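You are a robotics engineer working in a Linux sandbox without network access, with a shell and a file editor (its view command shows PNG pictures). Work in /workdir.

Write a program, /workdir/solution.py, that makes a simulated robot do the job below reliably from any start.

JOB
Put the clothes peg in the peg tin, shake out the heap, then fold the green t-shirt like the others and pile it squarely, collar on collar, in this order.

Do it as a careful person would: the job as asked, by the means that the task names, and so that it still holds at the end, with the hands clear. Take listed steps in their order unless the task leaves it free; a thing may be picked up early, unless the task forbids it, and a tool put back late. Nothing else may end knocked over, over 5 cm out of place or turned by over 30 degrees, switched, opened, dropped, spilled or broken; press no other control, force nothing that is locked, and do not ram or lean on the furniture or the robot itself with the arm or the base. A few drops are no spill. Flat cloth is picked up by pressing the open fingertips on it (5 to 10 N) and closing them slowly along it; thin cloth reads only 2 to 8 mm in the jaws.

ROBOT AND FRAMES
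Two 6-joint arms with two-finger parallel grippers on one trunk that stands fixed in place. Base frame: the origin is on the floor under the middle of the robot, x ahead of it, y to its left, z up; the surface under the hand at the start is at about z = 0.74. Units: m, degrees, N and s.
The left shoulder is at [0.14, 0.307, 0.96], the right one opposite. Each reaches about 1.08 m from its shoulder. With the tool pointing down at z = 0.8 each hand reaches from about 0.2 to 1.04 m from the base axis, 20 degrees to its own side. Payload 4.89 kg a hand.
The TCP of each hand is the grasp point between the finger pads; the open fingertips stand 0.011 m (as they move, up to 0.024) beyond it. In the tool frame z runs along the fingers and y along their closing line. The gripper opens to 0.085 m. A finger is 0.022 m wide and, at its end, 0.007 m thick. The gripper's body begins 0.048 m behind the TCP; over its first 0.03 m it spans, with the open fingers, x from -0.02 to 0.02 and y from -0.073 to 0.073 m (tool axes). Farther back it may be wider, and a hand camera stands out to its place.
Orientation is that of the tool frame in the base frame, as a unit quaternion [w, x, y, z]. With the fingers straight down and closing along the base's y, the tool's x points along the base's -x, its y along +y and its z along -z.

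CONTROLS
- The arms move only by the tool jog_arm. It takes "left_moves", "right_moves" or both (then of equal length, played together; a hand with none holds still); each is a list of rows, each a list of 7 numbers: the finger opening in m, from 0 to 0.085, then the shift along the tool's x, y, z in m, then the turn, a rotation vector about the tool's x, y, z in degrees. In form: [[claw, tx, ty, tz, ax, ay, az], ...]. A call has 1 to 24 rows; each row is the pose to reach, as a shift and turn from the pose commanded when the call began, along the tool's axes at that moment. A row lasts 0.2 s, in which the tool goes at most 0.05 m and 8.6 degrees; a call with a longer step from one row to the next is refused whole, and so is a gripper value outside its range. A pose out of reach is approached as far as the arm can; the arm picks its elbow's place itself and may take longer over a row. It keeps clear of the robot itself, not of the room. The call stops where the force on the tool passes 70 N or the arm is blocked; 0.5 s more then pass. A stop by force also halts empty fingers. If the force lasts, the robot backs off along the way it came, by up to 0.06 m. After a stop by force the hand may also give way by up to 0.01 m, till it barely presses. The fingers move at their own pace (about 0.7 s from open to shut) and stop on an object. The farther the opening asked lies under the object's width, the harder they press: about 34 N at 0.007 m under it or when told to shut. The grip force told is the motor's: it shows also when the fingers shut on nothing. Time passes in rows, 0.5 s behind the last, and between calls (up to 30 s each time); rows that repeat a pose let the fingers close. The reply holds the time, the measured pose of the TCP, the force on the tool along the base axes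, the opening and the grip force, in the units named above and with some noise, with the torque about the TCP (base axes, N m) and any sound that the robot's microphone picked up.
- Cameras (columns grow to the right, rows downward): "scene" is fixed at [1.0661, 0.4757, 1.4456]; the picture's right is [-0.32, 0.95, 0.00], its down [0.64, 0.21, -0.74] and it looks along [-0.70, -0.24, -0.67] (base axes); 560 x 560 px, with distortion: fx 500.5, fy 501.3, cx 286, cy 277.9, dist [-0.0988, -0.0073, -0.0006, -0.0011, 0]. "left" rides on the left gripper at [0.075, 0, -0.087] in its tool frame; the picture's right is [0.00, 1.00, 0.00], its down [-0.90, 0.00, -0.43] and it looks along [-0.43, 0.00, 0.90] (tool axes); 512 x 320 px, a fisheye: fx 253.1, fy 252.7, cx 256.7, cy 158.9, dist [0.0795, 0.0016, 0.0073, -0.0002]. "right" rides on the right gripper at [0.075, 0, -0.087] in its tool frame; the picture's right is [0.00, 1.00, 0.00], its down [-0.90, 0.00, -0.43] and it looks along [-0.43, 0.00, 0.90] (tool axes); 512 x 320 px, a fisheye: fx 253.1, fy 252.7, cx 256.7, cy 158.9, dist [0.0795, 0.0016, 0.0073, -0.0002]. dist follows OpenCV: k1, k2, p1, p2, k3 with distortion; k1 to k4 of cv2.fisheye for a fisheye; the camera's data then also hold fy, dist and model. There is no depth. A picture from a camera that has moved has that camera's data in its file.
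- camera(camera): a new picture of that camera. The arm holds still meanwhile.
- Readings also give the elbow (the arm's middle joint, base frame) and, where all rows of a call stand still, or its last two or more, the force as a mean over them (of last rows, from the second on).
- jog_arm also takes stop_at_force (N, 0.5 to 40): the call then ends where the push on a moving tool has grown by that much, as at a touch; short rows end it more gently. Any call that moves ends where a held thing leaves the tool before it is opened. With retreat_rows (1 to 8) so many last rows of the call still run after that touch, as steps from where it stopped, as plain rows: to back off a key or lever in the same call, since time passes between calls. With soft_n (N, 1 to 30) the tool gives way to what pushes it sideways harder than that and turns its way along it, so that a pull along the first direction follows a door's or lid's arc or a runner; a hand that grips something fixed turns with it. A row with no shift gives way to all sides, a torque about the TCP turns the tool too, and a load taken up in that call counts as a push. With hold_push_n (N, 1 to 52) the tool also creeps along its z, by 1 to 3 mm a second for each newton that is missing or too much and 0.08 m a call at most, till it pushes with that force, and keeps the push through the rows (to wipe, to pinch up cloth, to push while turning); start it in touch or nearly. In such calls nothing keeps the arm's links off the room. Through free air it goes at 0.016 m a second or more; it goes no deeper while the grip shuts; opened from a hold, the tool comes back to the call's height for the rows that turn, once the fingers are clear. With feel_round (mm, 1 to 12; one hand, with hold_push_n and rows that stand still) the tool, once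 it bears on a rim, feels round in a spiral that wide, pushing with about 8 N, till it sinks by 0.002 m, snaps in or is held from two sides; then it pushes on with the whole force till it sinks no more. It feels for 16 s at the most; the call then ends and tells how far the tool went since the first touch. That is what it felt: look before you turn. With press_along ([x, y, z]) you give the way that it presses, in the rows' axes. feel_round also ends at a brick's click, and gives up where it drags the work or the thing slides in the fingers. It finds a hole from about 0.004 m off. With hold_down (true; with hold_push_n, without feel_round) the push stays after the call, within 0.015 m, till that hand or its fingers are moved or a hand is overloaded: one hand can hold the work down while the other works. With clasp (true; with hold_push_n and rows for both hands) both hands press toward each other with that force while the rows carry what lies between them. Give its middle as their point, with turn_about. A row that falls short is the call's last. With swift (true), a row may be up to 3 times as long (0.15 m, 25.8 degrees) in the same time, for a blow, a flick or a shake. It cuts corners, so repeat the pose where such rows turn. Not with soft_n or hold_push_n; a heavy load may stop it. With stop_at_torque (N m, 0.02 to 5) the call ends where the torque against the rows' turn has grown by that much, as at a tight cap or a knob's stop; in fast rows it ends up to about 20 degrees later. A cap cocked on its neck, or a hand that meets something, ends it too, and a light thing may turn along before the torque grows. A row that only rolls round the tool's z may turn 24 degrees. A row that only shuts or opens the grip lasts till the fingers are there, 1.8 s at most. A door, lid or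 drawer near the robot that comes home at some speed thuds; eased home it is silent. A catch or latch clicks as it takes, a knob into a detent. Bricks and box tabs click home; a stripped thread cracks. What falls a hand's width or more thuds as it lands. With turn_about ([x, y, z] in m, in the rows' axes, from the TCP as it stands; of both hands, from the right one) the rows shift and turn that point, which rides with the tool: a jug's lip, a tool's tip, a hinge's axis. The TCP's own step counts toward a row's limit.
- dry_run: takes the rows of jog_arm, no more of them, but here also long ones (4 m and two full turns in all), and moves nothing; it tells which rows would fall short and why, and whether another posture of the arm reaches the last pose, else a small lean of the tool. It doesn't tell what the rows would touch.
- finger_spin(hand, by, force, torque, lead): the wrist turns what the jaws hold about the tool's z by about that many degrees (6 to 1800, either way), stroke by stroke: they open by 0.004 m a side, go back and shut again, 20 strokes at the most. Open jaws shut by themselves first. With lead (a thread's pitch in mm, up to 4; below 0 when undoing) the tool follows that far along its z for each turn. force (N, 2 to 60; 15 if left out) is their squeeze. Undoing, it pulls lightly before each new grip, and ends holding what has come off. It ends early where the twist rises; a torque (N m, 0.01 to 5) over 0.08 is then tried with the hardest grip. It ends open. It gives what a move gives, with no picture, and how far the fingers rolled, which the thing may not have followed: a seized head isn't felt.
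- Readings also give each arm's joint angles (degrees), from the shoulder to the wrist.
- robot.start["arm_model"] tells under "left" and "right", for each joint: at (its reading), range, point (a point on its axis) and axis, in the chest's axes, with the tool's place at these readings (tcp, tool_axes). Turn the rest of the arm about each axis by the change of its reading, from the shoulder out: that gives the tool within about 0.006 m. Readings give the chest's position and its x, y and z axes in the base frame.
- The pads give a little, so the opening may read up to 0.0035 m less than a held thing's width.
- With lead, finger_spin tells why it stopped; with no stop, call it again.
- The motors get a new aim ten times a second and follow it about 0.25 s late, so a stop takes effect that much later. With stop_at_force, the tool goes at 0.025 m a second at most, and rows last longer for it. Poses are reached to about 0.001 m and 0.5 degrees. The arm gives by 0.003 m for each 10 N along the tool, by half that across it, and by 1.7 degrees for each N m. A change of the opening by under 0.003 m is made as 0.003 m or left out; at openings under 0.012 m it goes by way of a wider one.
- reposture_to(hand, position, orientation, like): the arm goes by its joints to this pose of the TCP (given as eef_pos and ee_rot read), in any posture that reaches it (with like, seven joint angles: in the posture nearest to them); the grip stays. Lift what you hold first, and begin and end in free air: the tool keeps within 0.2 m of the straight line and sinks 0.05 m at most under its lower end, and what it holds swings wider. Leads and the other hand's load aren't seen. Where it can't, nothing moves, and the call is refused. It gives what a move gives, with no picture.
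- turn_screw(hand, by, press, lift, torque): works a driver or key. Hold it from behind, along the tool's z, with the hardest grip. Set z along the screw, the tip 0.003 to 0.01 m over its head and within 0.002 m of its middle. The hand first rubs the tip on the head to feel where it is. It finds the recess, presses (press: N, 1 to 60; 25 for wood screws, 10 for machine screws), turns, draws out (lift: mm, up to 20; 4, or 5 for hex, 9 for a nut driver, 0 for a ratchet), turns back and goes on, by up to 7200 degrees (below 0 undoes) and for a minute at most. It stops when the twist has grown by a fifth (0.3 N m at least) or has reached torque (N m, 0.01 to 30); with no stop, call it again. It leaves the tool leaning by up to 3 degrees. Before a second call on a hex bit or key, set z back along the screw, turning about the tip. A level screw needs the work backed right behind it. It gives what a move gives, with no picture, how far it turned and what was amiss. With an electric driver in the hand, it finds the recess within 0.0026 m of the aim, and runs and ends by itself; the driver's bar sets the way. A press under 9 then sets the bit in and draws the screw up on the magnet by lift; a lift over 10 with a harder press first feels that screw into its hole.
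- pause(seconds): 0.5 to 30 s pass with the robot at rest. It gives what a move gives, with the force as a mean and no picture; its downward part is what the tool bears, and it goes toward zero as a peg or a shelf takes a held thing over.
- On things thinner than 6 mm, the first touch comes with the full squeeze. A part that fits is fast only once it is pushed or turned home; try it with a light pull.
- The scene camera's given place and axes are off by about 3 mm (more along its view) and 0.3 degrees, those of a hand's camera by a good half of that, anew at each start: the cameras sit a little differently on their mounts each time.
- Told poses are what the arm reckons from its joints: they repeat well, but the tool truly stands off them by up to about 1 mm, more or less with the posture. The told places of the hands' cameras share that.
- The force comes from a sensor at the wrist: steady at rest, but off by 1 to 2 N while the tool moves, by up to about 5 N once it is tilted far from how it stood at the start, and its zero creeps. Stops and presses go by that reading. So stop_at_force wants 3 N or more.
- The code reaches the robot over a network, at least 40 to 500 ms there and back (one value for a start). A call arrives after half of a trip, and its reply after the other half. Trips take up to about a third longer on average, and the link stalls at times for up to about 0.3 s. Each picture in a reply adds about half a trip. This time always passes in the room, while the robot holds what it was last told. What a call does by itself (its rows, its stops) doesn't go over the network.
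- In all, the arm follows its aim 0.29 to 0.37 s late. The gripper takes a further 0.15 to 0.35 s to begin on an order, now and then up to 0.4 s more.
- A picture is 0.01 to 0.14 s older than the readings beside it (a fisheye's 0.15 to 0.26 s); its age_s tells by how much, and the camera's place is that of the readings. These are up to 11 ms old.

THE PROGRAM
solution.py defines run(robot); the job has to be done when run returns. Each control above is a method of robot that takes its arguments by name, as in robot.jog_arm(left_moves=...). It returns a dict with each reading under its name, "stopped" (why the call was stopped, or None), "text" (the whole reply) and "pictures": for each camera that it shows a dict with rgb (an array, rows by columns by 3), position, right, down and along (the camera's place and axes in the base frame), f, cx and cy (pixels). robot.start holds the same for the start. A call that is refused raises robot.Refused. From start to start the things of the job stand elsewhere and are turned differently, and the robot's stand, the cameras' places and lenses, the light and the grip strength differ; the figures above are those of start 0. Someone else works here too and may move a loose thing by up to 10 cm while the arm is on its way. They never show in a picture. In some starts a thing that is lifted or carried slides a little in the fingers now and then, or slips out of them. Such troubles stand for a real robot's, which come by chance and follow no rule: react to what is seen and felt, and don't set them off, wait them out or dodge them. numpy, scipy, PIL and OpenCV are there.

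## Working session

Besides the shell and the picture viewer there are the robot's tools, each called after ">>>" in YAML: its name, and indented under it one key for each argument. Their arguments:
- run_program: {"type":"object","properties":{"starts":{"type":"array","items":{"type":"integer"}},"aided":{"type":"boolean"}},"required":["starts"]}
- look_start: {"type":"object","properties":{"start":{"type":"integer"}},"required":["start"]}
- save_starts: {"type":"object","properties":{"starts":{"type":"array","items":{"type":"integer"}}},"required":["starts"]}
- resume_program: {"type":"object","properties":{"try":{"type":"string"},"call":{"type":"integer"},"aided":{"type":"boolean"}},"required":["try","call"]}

Start 0 reads:
time_s: 0.0
left_eef_pos: [0.507, 0.572, 1.0269]
left_ee_rot: [0.0, 0.0, 1.0, 0.0]
left_ft_force: [0.0, 0.0, 0.0]
left_moment: [0.0, 0.0, 0.0]
left_finger_gap: 0.0853
left_grasp_force: 0.1
left_joint angles: [-35.3, -2.9, 0.0, 110.1, 107.1, 90.0, -35.3]
left_elbow: [0.0462, 0.4019, 1.384]
right_eef_pos: [0.4742, -0.001, 1.1323]
right_ee_rot: [0.0, 0.0, 1.0, 0.0]
right_ft_force: [0.0, 0.0, 0.0]
right_moment: [0.0, 0.0, 0.0]
right_finger_gap: 0.0853
right_grasp_force: 0.0
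right_joint angles: [32.2, 11.1, 0.0, 79.3, 90.4, 90.0, 32.2]
right_elbow: [0.1261, -0.3699, 1.377]
chest position: [-0.0, 0.0, 0.9598]
chest axes: [[1.0, -0.0001, 0.0], [0.0001, 1.0, 0.0], [0.0, 0.0, 1.0]]
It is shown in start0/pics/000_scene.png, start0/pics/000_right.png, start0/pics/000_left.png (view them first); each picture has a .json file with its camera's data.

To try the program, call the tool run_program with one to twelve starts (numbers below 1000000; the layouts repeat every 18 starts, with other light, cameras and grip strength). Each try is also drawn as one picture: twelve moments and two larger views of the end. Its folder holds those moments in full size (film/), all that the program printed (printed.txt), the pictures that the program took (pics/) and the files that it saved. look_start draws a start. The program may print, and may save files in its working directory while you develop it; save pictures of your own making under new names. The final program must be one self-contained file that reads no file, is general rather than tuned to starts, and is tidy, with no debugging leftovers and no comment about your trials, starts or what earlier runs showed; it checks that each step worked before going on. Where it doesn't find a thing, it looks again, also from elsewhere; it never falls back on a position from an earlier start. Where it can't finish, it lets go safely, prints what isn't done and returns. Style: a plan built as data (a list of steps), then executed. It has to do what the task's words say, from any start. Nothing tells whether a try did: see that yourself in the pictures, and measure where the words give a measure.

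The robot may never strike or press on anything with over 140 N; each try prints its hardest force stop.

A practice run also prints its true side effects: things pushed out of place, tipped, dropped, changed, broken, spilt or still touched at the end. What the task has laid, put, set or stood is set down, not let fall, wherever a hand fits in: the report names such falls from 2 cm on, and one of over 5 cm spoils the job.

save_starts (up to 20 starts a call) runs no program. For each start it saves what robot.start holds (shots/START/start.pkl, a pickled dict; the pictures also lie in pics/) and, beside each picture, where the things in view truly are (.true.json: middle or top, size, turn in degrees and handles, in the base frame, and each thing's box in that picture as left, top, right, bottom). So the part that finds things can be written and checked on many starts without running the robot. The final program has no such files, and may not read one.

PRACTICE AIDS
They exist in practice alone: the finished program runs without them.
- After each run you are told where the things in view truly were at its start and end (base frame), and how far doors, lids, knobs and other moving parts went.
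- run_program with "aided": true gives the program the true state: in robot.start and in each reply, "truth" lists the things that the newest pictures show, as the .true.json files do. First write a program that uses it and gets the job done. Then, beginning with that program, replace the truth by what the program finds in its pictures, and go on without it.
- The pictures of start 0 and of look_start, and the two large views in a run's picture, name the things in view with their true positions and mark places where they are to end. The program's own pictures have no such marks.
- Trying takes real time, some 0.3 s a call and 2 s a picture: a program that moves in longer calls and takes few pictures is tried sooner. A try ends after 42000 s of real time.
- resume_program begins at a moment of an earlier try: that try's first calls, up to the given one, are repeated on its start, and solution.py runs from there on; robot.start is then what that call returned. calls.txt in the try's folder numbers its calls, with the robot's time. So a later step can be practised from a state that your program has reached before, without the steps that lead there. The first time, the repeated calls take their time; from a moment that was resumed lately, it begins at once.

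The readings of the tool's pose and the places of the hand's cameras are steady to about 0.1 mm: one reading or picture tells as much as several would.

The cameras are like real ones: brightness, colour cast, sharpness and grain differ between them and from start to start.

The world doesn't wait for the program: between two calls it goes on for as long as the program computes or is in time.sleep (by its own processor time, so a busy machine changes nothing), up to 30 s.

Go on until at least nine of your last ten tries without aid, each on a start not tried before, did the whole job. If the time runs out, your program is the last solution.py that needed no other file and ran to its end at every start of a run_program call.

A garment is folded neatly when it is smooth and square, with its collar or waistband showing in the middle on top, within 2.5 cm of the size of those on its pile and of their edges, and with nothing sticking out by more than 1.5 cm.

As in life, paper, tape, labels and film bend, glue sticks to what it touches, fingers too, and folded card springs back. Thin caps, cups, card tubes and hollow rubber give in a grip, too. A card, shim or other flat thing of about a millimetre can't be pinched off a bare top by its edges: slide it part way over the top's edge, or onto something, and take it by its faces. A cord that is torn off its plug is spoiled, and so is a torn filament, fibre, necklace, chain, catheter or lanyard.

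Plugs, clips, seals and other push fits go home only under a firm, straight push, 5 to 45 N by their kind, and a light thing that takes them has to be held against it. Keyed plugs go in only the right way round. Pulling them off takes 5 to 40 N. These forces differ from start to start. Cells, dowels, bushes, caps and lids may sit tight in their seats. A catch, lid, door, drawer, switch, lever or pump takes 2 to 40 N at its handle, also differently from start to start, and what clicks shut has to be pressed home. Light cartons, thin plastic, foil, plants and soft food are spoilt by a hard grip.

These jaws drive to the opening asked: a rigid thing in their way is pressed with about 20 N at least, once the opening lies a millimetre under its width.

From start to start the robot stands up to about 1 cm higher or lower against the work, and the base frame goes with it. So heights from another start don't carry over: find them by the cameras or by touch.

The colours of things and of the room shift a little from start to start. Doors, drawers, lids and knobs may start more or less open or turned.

```bash
cd /workdir && ls -laR . | head -50 && cat start0/pics/*.json; nproc; free -g; python3 -V; python3 -c "import cv2, scipy, numpy; print(cv2.__version__, scipy.__version__, numpy.__version__)"; pip list 2>/dev/null
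```

```text
.:
total 16
drwxr-xr-x  4 agent agent 4096 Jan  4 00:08 .
drwxr-xr-x 22 root  root  4096 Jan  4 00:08 ..
drwxr-xr-x  2 agent agent 4096 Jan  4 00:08 pics
drwxr-xr-x  3 agent agent 4096 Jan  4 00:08 start0

./pics:
total 8
drwxr-xr-x 2 agent agent 4096 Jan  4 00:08 .
drwxr-xr-x 4 agent agent 4096 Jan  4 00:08 ..

./start0:
total 12
drwxr-xr-x 3 agent agent 4096 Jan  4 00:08 .
drwxr-xr-x 4 agent agent 4096 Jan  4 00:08 ..
drwxr-xr-x 2 agent agent 4096 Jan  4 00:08 pics

./start0/pics:
total 944
drwxr-xr-x 2 agent agent   4096 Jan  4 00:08 .
drwxr-xr-x 3 agent agent   4096 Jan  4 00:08 ..
-rw-r--r-- 1 agent agent    273 Jan  1  1970 000_left.json
-rw-r--r-- 1 agent agent 215122 Jan  1  1970 000_left.png
-rw-r--r-- 1 agent agent    274 Jan  1  1970 000_right.json
-rw-r--r-- 1 agent agent 245306 Jan  1  1970 000_right.png
-rw-r--r-- 1 agent agent    278 Jan  1  1970 000_scene.json
-rw-r--r-- 1 agent agent 483130 Jan  1  1970 000_scene.png
{"position": [0.4318, 0.5709, 1.1133], "right": [-0.0004, 1.0, -0.0007], "down": [0.9035, 0.0007, 0.4286], "along": [0.4286, -0.0004, -0.9035], "f": 253.1, "cx": 256.7, "cy": 158.9, "fy": 252.7, "dist": [0.0795, 0.0016, 0.0073, -0.0002], "model": "fisheye", "age_s": 0.195}{"position": [0.3996, -0.0007, 1.2207], "right": [-0.0003, 1.0, -0.0007], "down": [0.9032, 0.0006, 0.4292], "along": [0.4292, -0.0005, -0.9032], "f": 253.1, "cx": 256.7, "cy": 158.9, "fy": 252.7, "dist": [0.0795, 0.0016, 0.0073, -0.0002], "model": "fisheye", "age_s": 0.235}{"position": [1.0661, 0.4757, 1.4456], "right": [-0.3199, 0.9475, 0.0], "down": [0.6364, 0.2149, -0.7408], "along": [-0.7019, -0.237, -0.6717], "f": 500.5, "cx": 286.0, "cy": 277.9, "fy": 501.3, "dist": [-0.0988, -0.0073, -0.0006, -0.0011, 0], "model": "radial", "age_s": 0.049}2
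               total        used        free      shared  buff/cache   available
Mem:               3           0           3           0           0           3
Swap:              0           0           0
Python 3.13.15
4.12.0 1.16.1 2.3.5
```

View /workdir/start0/pics/000_scene.png

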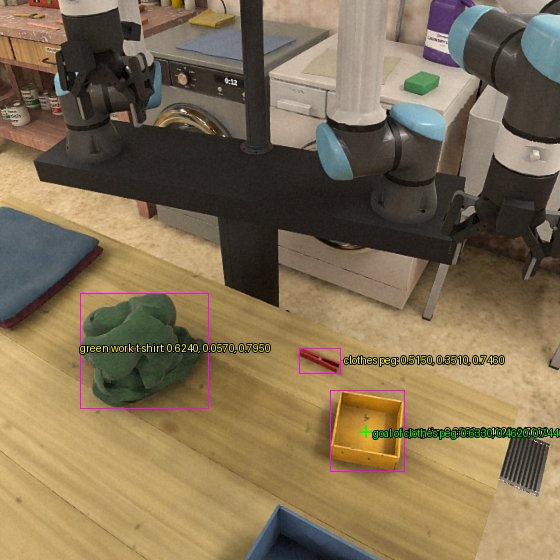

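View /workdir/start0/pics/000_right.png

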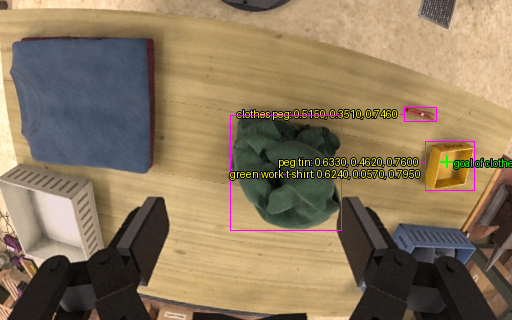

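View /workdir/start0/pics/000_left.png

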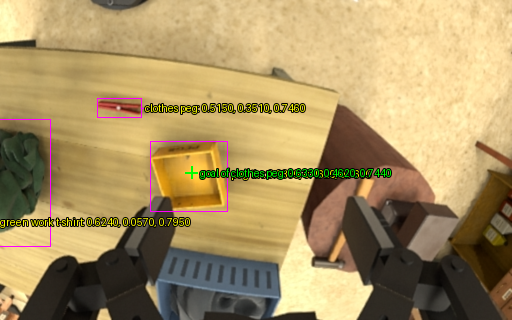

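>>> save_starts:
  starts: [0,1,2,3,4,5,6,7,8,9,10,11,12,13,14,15,16,17]

```text
shots/0: start.pkl, pics/000_scene.true.json, pics/000_right.true.json, pics/000_left.true.json
shots/1: start.pkl, pics/000_scene.true.json, pics/000_right.true.json, pics/000_left.true.json
shots/2: start.pkl, pics/000_scene.true.json, pics/000_right.true.json, pics/000_left.true.json
shots/3: start.pkl, pics/000_scene.true.json, pics/000_right.true.json, pics/000_left.true.json
shots/4: start.pkl, pics/000_scene.true.json, pics/000_right.true.json, pics/000_left.true.json
shots/5: start.pkl, pics/000_scene.true.json, pics/000_right.true.json, pics/000_left.true.json
shots/6: start.pkl, pics/000_scene.true.json, pics/000_right.true.json, pics/000_left.true.json
shots/7: start.pkl, pics/000_scene.true.json, pics/000_right.true.json, pics/000_left.true.json
shots/8: start.pkl, pics/000_scene.true.json, pics/000_right.true.json, pics/000_left.true.json
shots/9: start.pkl, pics/000_scene.true.json, pics/000_right.true.json, pics/000_left.true.json
shots/10: start.pkl, pics/000_scene.true.json, pics/000_right.true.json, pics/000_left.true.json
shots/11: start.pkl, pics/000_scene.true.json, pics/000_right.true.json, pics/000_left.true.json
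shots/12: start.pkl, pics/000_scene.true.json, pics/000_right.true.json, pics/000_left.true.json
shots/13: start.pkl, pics/000_scene.true.json, pics/000_right.true.json, pics/000_left.true.json
shots/14: start.pkl, pics/000_scene.true.json, pics/000_right.true.json, pics/000_left.true.json
shots/15: start.pkl, pics/000_scene.true.json, pics/000_right.true.json, pics/000_left.true.json
shots/16: start.pkl, pics/000_scene.true.json, pics/000_right.true.json, pics/000_left.true.json
shots/17: start.pkl, pics/000_scene.true.json, pics/000_right.true.json, pics/000_left.true.json
```

```bash
cd /workdir && ls -R shots | head -30; cat shots/0/pics/*.true.json
```

```text
shots:
0
1
10
11
12
13
14
15
16
17
2
3
4
5
6
7
8
9

shots/0:
pics
start.pkl

shots/0/pics:
000_left.json
000_left.png
000_left.true.json
000_right.json
000_right.png
{"time_s": 0.0, "things": [{"name": "clothes peg", "centre": [0.515, 0.351, 0.746], "size": [0.074, 0.015, 0.012], "yaw": -100.0, "tilt": 0, "foot_top_z": [0.74, 0.752], "box": [97, 98, 141, 117]}, {"name": "peg tin", "top": [0.633, 0.462, 0.744], "size": [0.09, 0.09], "yaw": -83.0}, {"name": "green work t-shirt", "centre": [0.624, 0.057, 0.795], "corners": [[0.646, -0.053, 0.75], [0.693, 0.134, 0.81], [0.568, 0.161, 0.777], [0.533, -0.03, 0.742]], "top_z": 0.909, "own_corners": [[0.548, 0.106, 0.742], [0.584, 0.081, 0.742], [0.543, 0.027, 0.758], [0.54, 0.044, 0.741]], "lies_open": 0.1, "neck": [0.641, 0.046, 0.837], "box": [-42, 119, 50, 246]}, {"name": "peg tin", "centre": [0.633, 0.462, 0.76], "size": [0.1, 0.1, 0.04], "yaw": -83.0, "tilt": 0, "foot_top_z": [0.74, 0.78], "box": [150, 141, 227, 211]}]}{"time_s": 0.0, "things": [{"name": "clothes peg", "centre": [0.515, 0.351, 0.746], "size": [0.074, 0.015, 0.012], "yaw": -100.0, "tilt": 0, "foot_top_z":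 [0.74, 0.752], "box": [404, 107, 436, 121]}, {"name": "peg tin", "top": [0.633, 0.462, 0.744], "size": [0.09, 0.09], "yaw": -83.0}, {"name": "green work t-shirt", "centre": [0.624, 0.057, 0.795], "corners": [[0.646, -0.053, 0.75], [0.693, 0.134, 0.81], [0.568, 0.161, 0.777], [0.533, -0.03, 0.742]], "top_z": 0.909, "own_corners": [[0.548, 0.106, 0.742], [0.584, 0.081, 0.742], [0.543, 0.027, 0.758], [0.54, 0.044, 0.741]], "lies_open": 0.1, "neck": [0.641, 0.046, 0.837], "box": [230, 115, 341, 230]}, {"name": "peg tin", "centre": [0.633, 0.462, 0.76], "size": [0.1, 0.1, 0.04], "yaw": -83.0, "tilt": 0, "foot_top_z": [0.74, 0.78], "box": [425, 141, 474, 190]}]}{"time_s": 0.0, "things": [{"name": "clothes peg", "centre": [0.515, 0.351, 0.746], "size": [0.074, 0.015, 0.012], "yaw": -100.0, "tilt": 0, "foot_top_z": [0.74, 0.752], "box": [299, 348, 340, 373]}, {"name": "peg tin", "top": [0.633, 0.462, 0.744], "size": [0.09, 0.09], "yaw": -83.0}, {"name": "green work t-shirt", "centre": [0.624, 0.057, 0.795], "corners": [[0.646, -0.053, 0.75], [0.693, 0.134, 0.81], [0.568, 0.161, 0.777], [0.533, -0.03, 0.742]], "top_z": 0.909, "own_corners": [[0.548, 0.106, 0.742], [0.584, 0.081, 0.742], [0.543, 0.027, 0.758], [0.54, 0.044, 0.741]], "lies_open": 0.1, "neck": [0.641, 0.046, 0.837], "box": [80, 293, 208, 408]}, {"name": "peg tin", "centre": [0.633, 0.462, 0.76], "size": [0.1, 0.1, 0.04], "yaw": -83.0, "tilt": 0, "foot_top_z": [0.74, 0.78], "box": [330, 390, 404, 471]}]}
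```

```bash
cd /workdir && mkdir -p dev && cat > dev/m.py <<'E'
import pickle,json,numpy as np,cv2
from PIL import Image
for g in range(3):
    rows=[]
    for s in range(g*6,g*6+6):
        d=pickle.load(open(f'shots/{s}/start.pkl','rb'))
        p=d['pictures']
        im=np.hstack([cv2.resize(p['scene']['rgb'],(320,320),interpolation=cv2.INTER_AREA),p['right']['rgb'],p['left']['rgb']])
        im=im.copy();cv2.putText(im,str(s),(5,25),0,1,(255,0,0),2)
        rows.append(im)
    Image.fromarray(np.vstack(rows)).save(f'dev/m{g}.png')
for s in range(18):
    d=pickle.load(open(f'shots/{s}/start.pkl','rb'))
    print(s,d['left_eef_pos'],d['right_eef_pos'],d['pictures']['scene']['position'],np.round(d['pictures']['scene']['along'],2))
    seen={}
    for c in ['scene','left','right']:
        for t in json.load(open(f'shots/{s}/pics/000_{c}.true.json'))['things']:
            t.pop('box',None)
            if 'top' in t: continue
            seen.setdefault(t['name'],[t,[]])[1].append(c)
    for k,(t,cs) in seen.items():
        print('   ',k,t['centre'],t.get('size'),t.get('yaw'),t.get('foot_top_z'),t.get('top_z'),t.get('lies_open'),cs)
print({k:v for k,v in d.items() if k!='pictures'})
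print({k:v for k,v in d['pictures']['left'].items() if k!='rgb'})
E
python3 dev/m.py
```

```text
0 [0.507, 0.572, 1.0269] [0.4742, -0.001, 1.1323] [1.0661 0.4757 1.4456] [-0.7  -0.24 -0.67]
    clothes peg [0.515, 0.351, 0.746] [0.074, 0.015, 0.012] -100.0 [0.74, 0.752] None None ['scene', 'left', 'right']
    green work t-shirt [0.624, 0.057, 0.795] None None None 0.909 0.1 ['scene', 'left', 'right']
    peg tin [0.633, 0.462, 0.76] [0.1, 0.1, 0.04] -83.0 [0.74, 0.78] None None ['scene', 'left', 'right']
1 [0.494, 0.371, 1.0246] [0.5601, -0.021, 1.0346] [ 0.2595 -0.5135  1.352 ] [ 0.09  0.84 -0.54]
    clothes peg [0.281, 0.218, 0.737] [0.074, 0.015, 0.012] 88.0 [0.731, 0.743] None None ['scene', 'left', 'right']
    green work t-shirt [0.497, 0.005, 0.786] None None None 0.9 0.1 ['scene', 'left', 'right']
    peg tin [0.367, 0.318, 0.751] [0.1, 0.1, 0.04] -93.0 [0.731, 0.771] None None ['scene', 'left', 'right']
    grey work shorts [0.691, 0.509, 0.771] None None None 0.869 0.2 ['scene', 'left', 'right']
    small laundry basket [0.693, 0.51, 0.776] [0.24, 0.265, 0.09] -85.0 [0.731, 0.821] None None ['scene', 'left', 'right']
2 [0.5607, 0.5749, 1.1012] [0.4744, -0.0032, 1.1145] [ 0.9392 -0.2751  1.8451] [-0.42  0.44 -0.79]
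    clothes peg [0.394, 0.279, 0.756] [0.074, 0.015, 0.012] -5.0 [0.75, 0.762] None None ['scene', 'left', 'right']
    green work t-shirt [0.579, 0.074, 0.79] None None None 0.875 0.12 ['scene', 'left', 'right']
    peg tin [0.42, 0.455, 0.77] [0.1, 0.1, 0.04] 54.0 [0.75, 0.79] None None ['scene', 'left', 'right']
    grey work shorts [0.819, 0.56, 0.79] None None None 0.888 0.2 ['scene', 'left', 'right']
    small laundry basket [0.821, 0.56, 0.795] [0.24, 0.265, 0.09] -90.0 [0.75, 0.84] None None ['scene', 'left', 'right']
3 [0.4326, 0.4712, 1.1191] [0.5548, -0.0763, 1.0903] [0.918  0.6928 1.5887] [-0.37 -0.47 -0.8 ]
    clothes peg [0.687, 0.372, 0.738] [0.074, 0.015, 0.012] 142.0 [0.732, 0.744] None None ['scene', 'left', 'right']
    green work t-shirt [0.798, 0.104, 0.786] None None None 0.901 0.1 ['scene', 'left', 'right']
    folded blue t-shirt [0.627, -0.332, 0.761] [0.286, 0.372, 0.02] 171.0 [0.751, 0.771] None None ['scene', 'left', 'right']
    folded red t-shirt [0.624, -0.339, 0.741] [0.286, 0.372, 0.02] 169.0 [0.728, 0.753] None None ['scene', 'left', 'right']
4 [0.5423, 0.5006, 1.125] [0.5519, -0.0948, 1.0203] [1.0704 0.4782 1.3667] [-0.77 -0.32 -0.55]
    clothes peg [0.506, 0.237, 0.75] [0.074, 0.015, 0.012] -85.0 [0.744, 0.756] None None ['scene', 'left', 'right']
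    green work t-shirt [0.609, 0.02, 0.784] None None None 0.869 0.12 ['scene', 'left', 'right']
    peg tin [0.491, 0.382, 0.764] [0.1, 0.1, 0.04] -84.0 [0.744, 0.784] None None ['scene', 'left', 'right']
    folded blue t-shirt [0.518, -0.422, 0.773] [0.286, 0.372, 0.02] 179.0 [0.764, 0.783] None None ['scene', 'left', 'right']
    folded red t-shirt [0.518, -0.429, 0.753] [0.286, 0.372, 0.02] 177.0 [0.74, 0.766] None None ['scene', 'left', 'right']
5 [0.5005, 0.3244, 1.0932] [0.5597, -0.0314, 1.0748] [1.1294 0.2496 1.4125] [-0.75 -0.08 -0.66]
    clothes peg [0.544, 0.269, 0.75] [0.074, 0.015, 0.012] 117.0 [0.744, 0.756] None None ['scene', 'left', 'right']
    green work t-shirt [0.716, 0.035, 0.785] None None None 0.87 0.12 ['scene', 'left', 'right']
    peg tin [0.632, 0.394, 0.764] [0.1, 0.1, 0.04] -91.0 [0.744, 0.784] None None ['scene', 'left', 'right']
6 [0.5948, 0.4565, 1.032] [0.4725, -0.0375, 1.1165] [0.9666 0.3433 1.4636] [-0.69 -0.18 -0.7 ]
    clothes peg [0.409, 0.261, 0.741] [0.074, 0.015, 0.012] 61.0 [0.735, 0.747] None None ['scene', 'left', 'right']
    green work t-shirt [0.524, 0.016, 0.789] None None None 0.904 0.1 ['scene', 'left', 'right']
    peg tin [0.459, 0.405, 0.755] [0.1, 0.1, 0.04] -74.0 [0.735, 0.775] None None ['scene', 'left', 'right']
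    grey work shorts [0.812, 0.473, 0.774] None None None 0.873 0.2 ['scene', 'left', 'right']
    small laundry basket [0.814, 0.473, 0.78] [0.24, 0.265, 0.09] -94.0 [0.735, 0.825] None None ['scene', 'left', 'right']
7 [0.4444, 0.509, 1.0537] [0.5539, 0.085, 1.0151] [1.0008 0.4633 1.3844] [-0.77 -0.23 -0.6 ]
    clothes peg [0.345, 0.351, 0.738] [0.074, 0.015, 0.012] -172.0 [0.732, 0.744] None None ['scene', 'left', 'right']
    green work t-shirt [0.499, 0.147, 0.772] None None None 0.857 0.12 ['scene', 'left', 'right']
    peg tin [0.427, 0.528, 0.752] [0.1, 0.1, 0.04] -61.0 [0.732, 0.772] None None ['scene', 'left', 'right']
    grey work shorts [0.78, 0.605, 0.772] None None None 0.87 0.2 ['scene', 'left', 'right']
8 [0.4782, 0.3806, 1.1189] [0.5499, -0.107, 1.0714] [0.8468 0.645  1.4893] [-0.41 -0.56 -0.72]
    clothes peg [0.527, 0.295, 0.754] [0.074, 0.015, 0.012] 35.0 [0.748, 0.76] None None ['scene', 'left', 'right']
    green work t-shirt [0.61, 0.006, 0.788] None None None 0.873 0.12 ['scene', 'left', 'right']
    peg tin [0.601, 0.399, 0.768] [0.1, 0.1, 0.04] -134.0 [0.748, 0.788] None None ['scene', 'left', 'right']
    folded blue t-shirt [0.462, -0.43, 0.777] [0.286, 0.372, 0.02] 163.0 [0.768, 0.787] None None ['scene', 'left', 'right']
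9 [0.3665, 0.5432, 1.1081] [0.5606, 0.0156, 1.0217] [0.9055 0.2715 1.5226] [-0.68 -0.01 -0.73]
    clothes peg [0.35, 0.38, 0.746] [0.074, 0.015, 0.012] 14.0 [0.74, 0.752] None None ['scene', 'left', 'right']
    green work t-shirt [0.5, 0.137, 0.78] None None None 0.865 0.12 ['scene', 'left', 'right']
    peg tin [0.33, 0.531, 0.76] [0.1, 0.1, 0.04] -71.0 [0.74, 0.78] None None ['scene', 'left', 'right']
    folded blue t-shirt [0.458, -0.333, 0.769] [0.286, 0.372, 0.02] -178.0 [0.759, 0.779] None None ['scene', 'left', 'right']
10 [0.3827, 0.5818, 1.052] [0.5599, 0.0194, 1.0866] [0.8793 0.7218 1.4248] [-0.58 -0.53 -0.62]
    clothes peg [0.361, 0.359, 0.746] [0.074, 0.015, 0.012] -107.0 [0.74, 0.752] None None ['scene', 'left', 'right']
    green work t-shirt [0.499, 0.164, 0.781] None None None 0.866 0.12 ['scene', 'left', 'right']
    peg tin [0.457, 0.487, 0.76] [0.1, 0.1, 0.04] -87.0 [0.74, 0.78] None None ['scene', 'left', 'right']
11 [0.5048, 0.5855, 1.0171] [0.3818, 0.067, 1.1141] [0.841  0.2301 1.5631] [-0.58  0.1  -0.81]
    clothes peg [0.316, 0.269, 0.739] [0.074, 0.015, 0.012] 157.0 [0.733, 0.745] None None ['scene', 'left', 'right']
    green work t-shirt [0.507, 0.115, 0.773] None None None 0.858 0.12 ['scene', 'left', 'right']
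    grey work shorts [0.701, 0.617, 0.773] None None None 0.871 0.2 ['scene', 'left', 'right']
    peg tin [0.408, 0.458, 0.753] [0.1, 0.1, 0.04] 140.0 [0.733, 0.773] None None ['scene', 'left', 'right']
    small laundry basket [0.703, 0.618, 0.778] [0.24, 0.265, 0.09] -83.0 [0.733, 0.823] None None ['scene', 'left', 'right']
12 [0.4301, 0.4613, 1.0344] [0.474, -0.0037, 1.111] [0.8953 0.2791 1.4723] [-0.69 -0.09 -0.72]
    clothes peg [0.319, 0.279, 0.742] [0.074, 0.015, 0.012] 45.0 [0.736, 0.748] None None ['scene', 'left', 'right']
    green work t-shirt [0.552, 0.063, 0.791] None None None 0.905 0.1 ['scene', 'left', 'right']
    peg tin [0.408, 0.429, 0.756] [0.1, 0.1, 0.04] -96.0 [0.736, 0.776] None None ['scene', 'left', 'right']
    grey work shorts [0.695, 0.583, 0.776] None None None 0.875 0.2 ['scene', 'left', 'right']
    small laundry basket [0.697, 0.584, 0.781] [0.24, 0.265, 0.09] -77.0 [0.736, 0.826] None None ['scene', 'left', 'right']
13 [0.5727, 0.4741, 1.0576] [0.5977, -0.1236, 1.0826] [ 0.8466 -0.0811  1.6149] [-0.5   0.31 -0.81]
    clothes peg [0.309, 0.166, 0.749] [0.074, 0.015, 0.012] 101.0 [0.743, 0.755] None None ['scene', 'left', 'right']
    green work t-shirt [0.51, -0.01, 0.783] None None None 0.868 0.12 ['scene', 'left', 'right']
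    grey work shorts [0.7, 0.494, 0.783] None None None 0.882 0.2 ['scene', 'left', 'right']
    small laundry basket [0.702, 0.494, 0.788] [0.24, 0.265, 0.09] -82.0 [0.743, 0.833] None None ['scene', 'left', 'right']
    peg tin [0.36, 0.329, 0.763] [0.1, 0.1, 0.04] -115.0 [0.743, 0.783] None None ['scene', 'left', 'right']
14 [0.5608, 0.0249, 1.0605] [0.4778, -0.3632, 1.1213] [0.9712 0.1532 1.4013] [-0.75 -0.33 -0.57]
    clothes peg [0.33, -0.065, 0.744] [0.074, 0.015, 0.012] -134.0 [0.738, 0.75] None None ['scene', 'left', 'right']
    green work t-shirt [0.507, -0.274, 0.792] None None None 0.907 0.1 ['scene', 'left', 'right']
    grey work shorts [0.702, 0.229, 0.778] None None None 0.876 0.2 ['scene', 'left', 'right']
    small laundry basket [0.704, 0.229, 0.783] [0.24, 0.265, 0.09] -83.0 [0.738, 0.828] None None ['scene', 'left', 'right']
    peg tin [0.316, 0.079, 0.758] [0.1, 0.1, 0.04] -84.0 [0.738, 0.778] None None ['scene', 'left', 'right']
15 [0.5508, 0.4801, 1.0641] [0.5602, -0.0139, 1.0196] [ 0.8838 -0.1874  1.3873] [-0.56  0.51 -0.66]
    clothes peg [0.449, 0.28, 0.736] [0.074, 0.015, 0.012] 170.0 [0.73, 0.742] None None ['scene', 'left', 'right']
    green work t-shirt [0.636, 0.082, 0.771] None None None 0.856 0.12 ['scene', 'left', 'right']
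    peg tin [0.457, 0.472, 0.75] [0.1, 0.1, 0.04] -88.0 [0.73, 0.77] None None ['scene', 'left', 'right']
    grey work shorts [0.824, 0.591, 0.77] None None None 0.869 0.2 ['scene', 'left', 'right']
    small laundry basket [0.826, 0.592, 0.775] [0.24, 0.265, 0.09] -84.0 [0.73, 0.82] None None ['scene', 'left', 'right']
    folded blue t-shirt [0.614, -0.378, 0.76] [0.286, 0.372, 0.02] -172.0 [0.75, 0.77] None None ['scene', 'left', 'right']
16 [0.5679, 0.5471, 1.0844] [0.5606, 0.0026, 1.0227] [ 1.0147 -0.0888  1.3541] [-0.71  0.4  -0.58]
    clothes peg [0.374, 0.257, 0.744] [0.074, 0.015, 0.012] -161.0 [0.738, 0.75] None None ['scene', 'left', 'right']
    green work t-shirt [0.548, 0.047, 0.779] None None None 0.863 0.12 ['scene', 'left', 'right']
    peg tin [0.446, 0.433, 0.758] [0.1, 0.1, 0.04] -101.0 [0.738, 0.778] None None ['scene', 'left', 'right']
    grey work shorts [0.803, 0.521, 0.778] None None None 0.877 0.2 ['scene', 'left', 'right']
    small laundry basket [0.805, 0.521, 0.783] [0.24, 0.265, 0.09] -90.0 [0.738, 0.828] None None ['scene', 'left', 'right']
17 [0.4451, 0.4498, 1.0857] [0.5596, 0.0222, 1.0967] [0.6904 0.8413 1.3636] [-0.33 -0.74 -0.58]
    clothes peg [0.41, 0.261, 0.754] [0.074, 0.015, 0.012] 149.0 [0.748, 0.76] None None ['scene', 'left', 'right']
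    green work t-shirt [0.604, 0.069, 0.802] None None None 0.917 0.1 ['scene', 'left', 'right']
    peg tin [0.451, 0.46, 0.768] [0.1, 0.1, 0.04] -100.0 [0.748, 0.788] None None ['scene', 'left', 'right']
{'stopped': None, 'text': 'time_s: 0.0\nleft_eef_pos: [0.4451, 0.4498, 1.0857]\nleft_ee_rot: [0.0, 0.0, 1.0, 0.0]\nleft_ft_force: [0.0, 0.0, 0.0]\nleft_moment: [0.0, 0.0, 0.0]\nleft_finger_gap: 0.0851\nleft_grasp_force: 0.1\nleft_joint angles: [-24.7, -17.5, 0.0, 113.0, 95.5, 90.0, -24.7]\nleft_elbow: [-0.053, 0.36, 1.3651]\nright_eef_pos: [0.5596, 0.0222, 1.0967]\nright_ee_rot: [0.0, 0.0, 1.0, 0.0]\nright_ft_force: [0.0, 0.0, 0.0]\nright_moment: [0.0, 0.0, 0.0]\nright_finger_gap: 0.0851\nright_grasp_force: 0.0\nright_joint angles: [29.9, 22.4, 0.0, 69.7, 92.1, 90.0, 29.9]\nright_elbow: [0.1971, -0.3329, 1.3532]\nchest position: [-0.0001, 0.0002, 0.9601]\nchest axes: [[1.0, 0.0, 0.0], [0.0, 1.0, 0.0], [0.0, 0.0, 1.0]]', 'time_s': 0.0, 'left_eef_pos': [0.4451, 0.4498, 1.0857], 'left_ee_rot': [0.0, 0.0, 1.0, 0.0], 'left_ft_force': [0.0, 0.0, 0.0], 'left_moment': [0.0, 0.0, 0.0], 'left_finger_gap': 0.0851, 'left_grasp_force': 0.1, 'left_joint angles': [-24.7, -17.5, 0.0, 113.0, 95.5, 90.0, -24.7], 'left_elbow': [-0.053, 0.36, 1.3651], 'right_eef_pos': [0.5596, 0.0222, 1.0967], 'right_ee_rot': [0.0, 0.0, 1.0, 0.0], 'right_ft_force': [0.0, 0.0, 0.0], 'right_moment': [0.0, 0.0, 0.0], 'right_finger_gap': 0.0851, 'right_grasp_force': 0.0, 'right_joint angles': [29.9, 22.4, 0.0, 69.7, 92.1, 90.0, 29.9], 'right_elbow': [0.1971, -0.3329, 1.3532], 'chest position': [-0.0001, 0.0002, 0.9601], 'chest axes': [[1.0, 0.0, 0.0], [0.0, 1.0, 0.0], [0.0, 0.0, 1.0]], 'arm_model': {'left': {'at': [-24.75, -17.51, 0.0, 113.02, 95.51, 90.01, -24.74], 'range': [[-170.0, 170.0], [-95.0, 112.0],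 [0.0, 0.0], [2.0, 164.0], [-66.0, 273.0], [-170.0, 170.0], [-175.0, 175.0]], 'point': [[0.06, 0.42, 0.0], [0.1178, 0.2947, 0.0], [0.1178, 0.2947, 0.0], [-0.0532, 0.3601, 0.4053], [0.3012, 0.5235, 0.3677], [0.3543, 0.4081, 0.3677], [0.4452, 0.45, 0.2677]], 'axis': [[0.0, 0.0, -1.0], [-0.4186, 0.9082, 0.0], [0.0, 0.0, 0.0], [-0.4186, 0.9082, 0.0], [0.4186, -0.9082, 0.0], [0.9082, 0.4186, 0.0001], [-0.0001, -0.0001, 1.0]], 'slides': [False, False, False, False, False, False, False], 'tcp': [0.4452, 0.45, 0.1257], 'tool_axes': [[-1.0, -0.0001, -0.0001], [-0.0001, 1.0, 0.0001], [0.0001, 0.0001, -1.0]]}, 'right': {'at': [29.92, 22.4, 0.0, 69.67, 92.08, 89.97, 29.9], 'range': [[-170.0, 170.0], [-95.0, 112.0], [0.0, 0.0], [2.0, 164.0], [-66.0, 273.0], [-170.0, 170.0], [-175.0, 175.0]], 'point': [[0.06, -0.42, 0.0], [-0.0088, -0.3004, 0.0], [-0.0088, -0.3004, 0.0], [0.1969, -0.3331, 0.3929], [0.5365, -0.1378, 0.3787], [0.4731, -0.0277, 0.3787], [0.5598, 0.0222, 0.2787]], 'axis': [[0.0, 0.0, 1.0], [-0.4987, 0.8668, 0.0], [0.0, 0.0, 0.0], [-0.4987, 0.8668, 0.0], [0.4987, -0.8668, 0.0], [-0.8668, -0.4987, 0.0], [-0.0002, 0.0004, -1.0]], 'slides': [False, False, False, False, False, False, False], 'tcp': [0.5598, 0.0223, 0.1367], 'tool_axes': [[-1.0, -0.0003, 0.0002], [-0.0003, 1.0, 0.0004], [-0.0002, 0.0004, -1.0]]}}}
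{'position': array([0.3693, 0.449 , 1.1717]), 'right': array([-5.e-04,  1.e+00, -6.e-04]), 'down': array([9.028e-01, 7.000e-04, 4.300e-01]), 'along': array([ 4.300e-01, -4.000e-04, -9.028e-01]), 'f': 253.1, 'cx': 256.7, 'cy': 158.9, 'fy': 252.7, 'dist': array([ 0.0795,  0.0016,  0.0073, -0.0002]), 'model': 'fisheye', 'age_s': 0.177}
```

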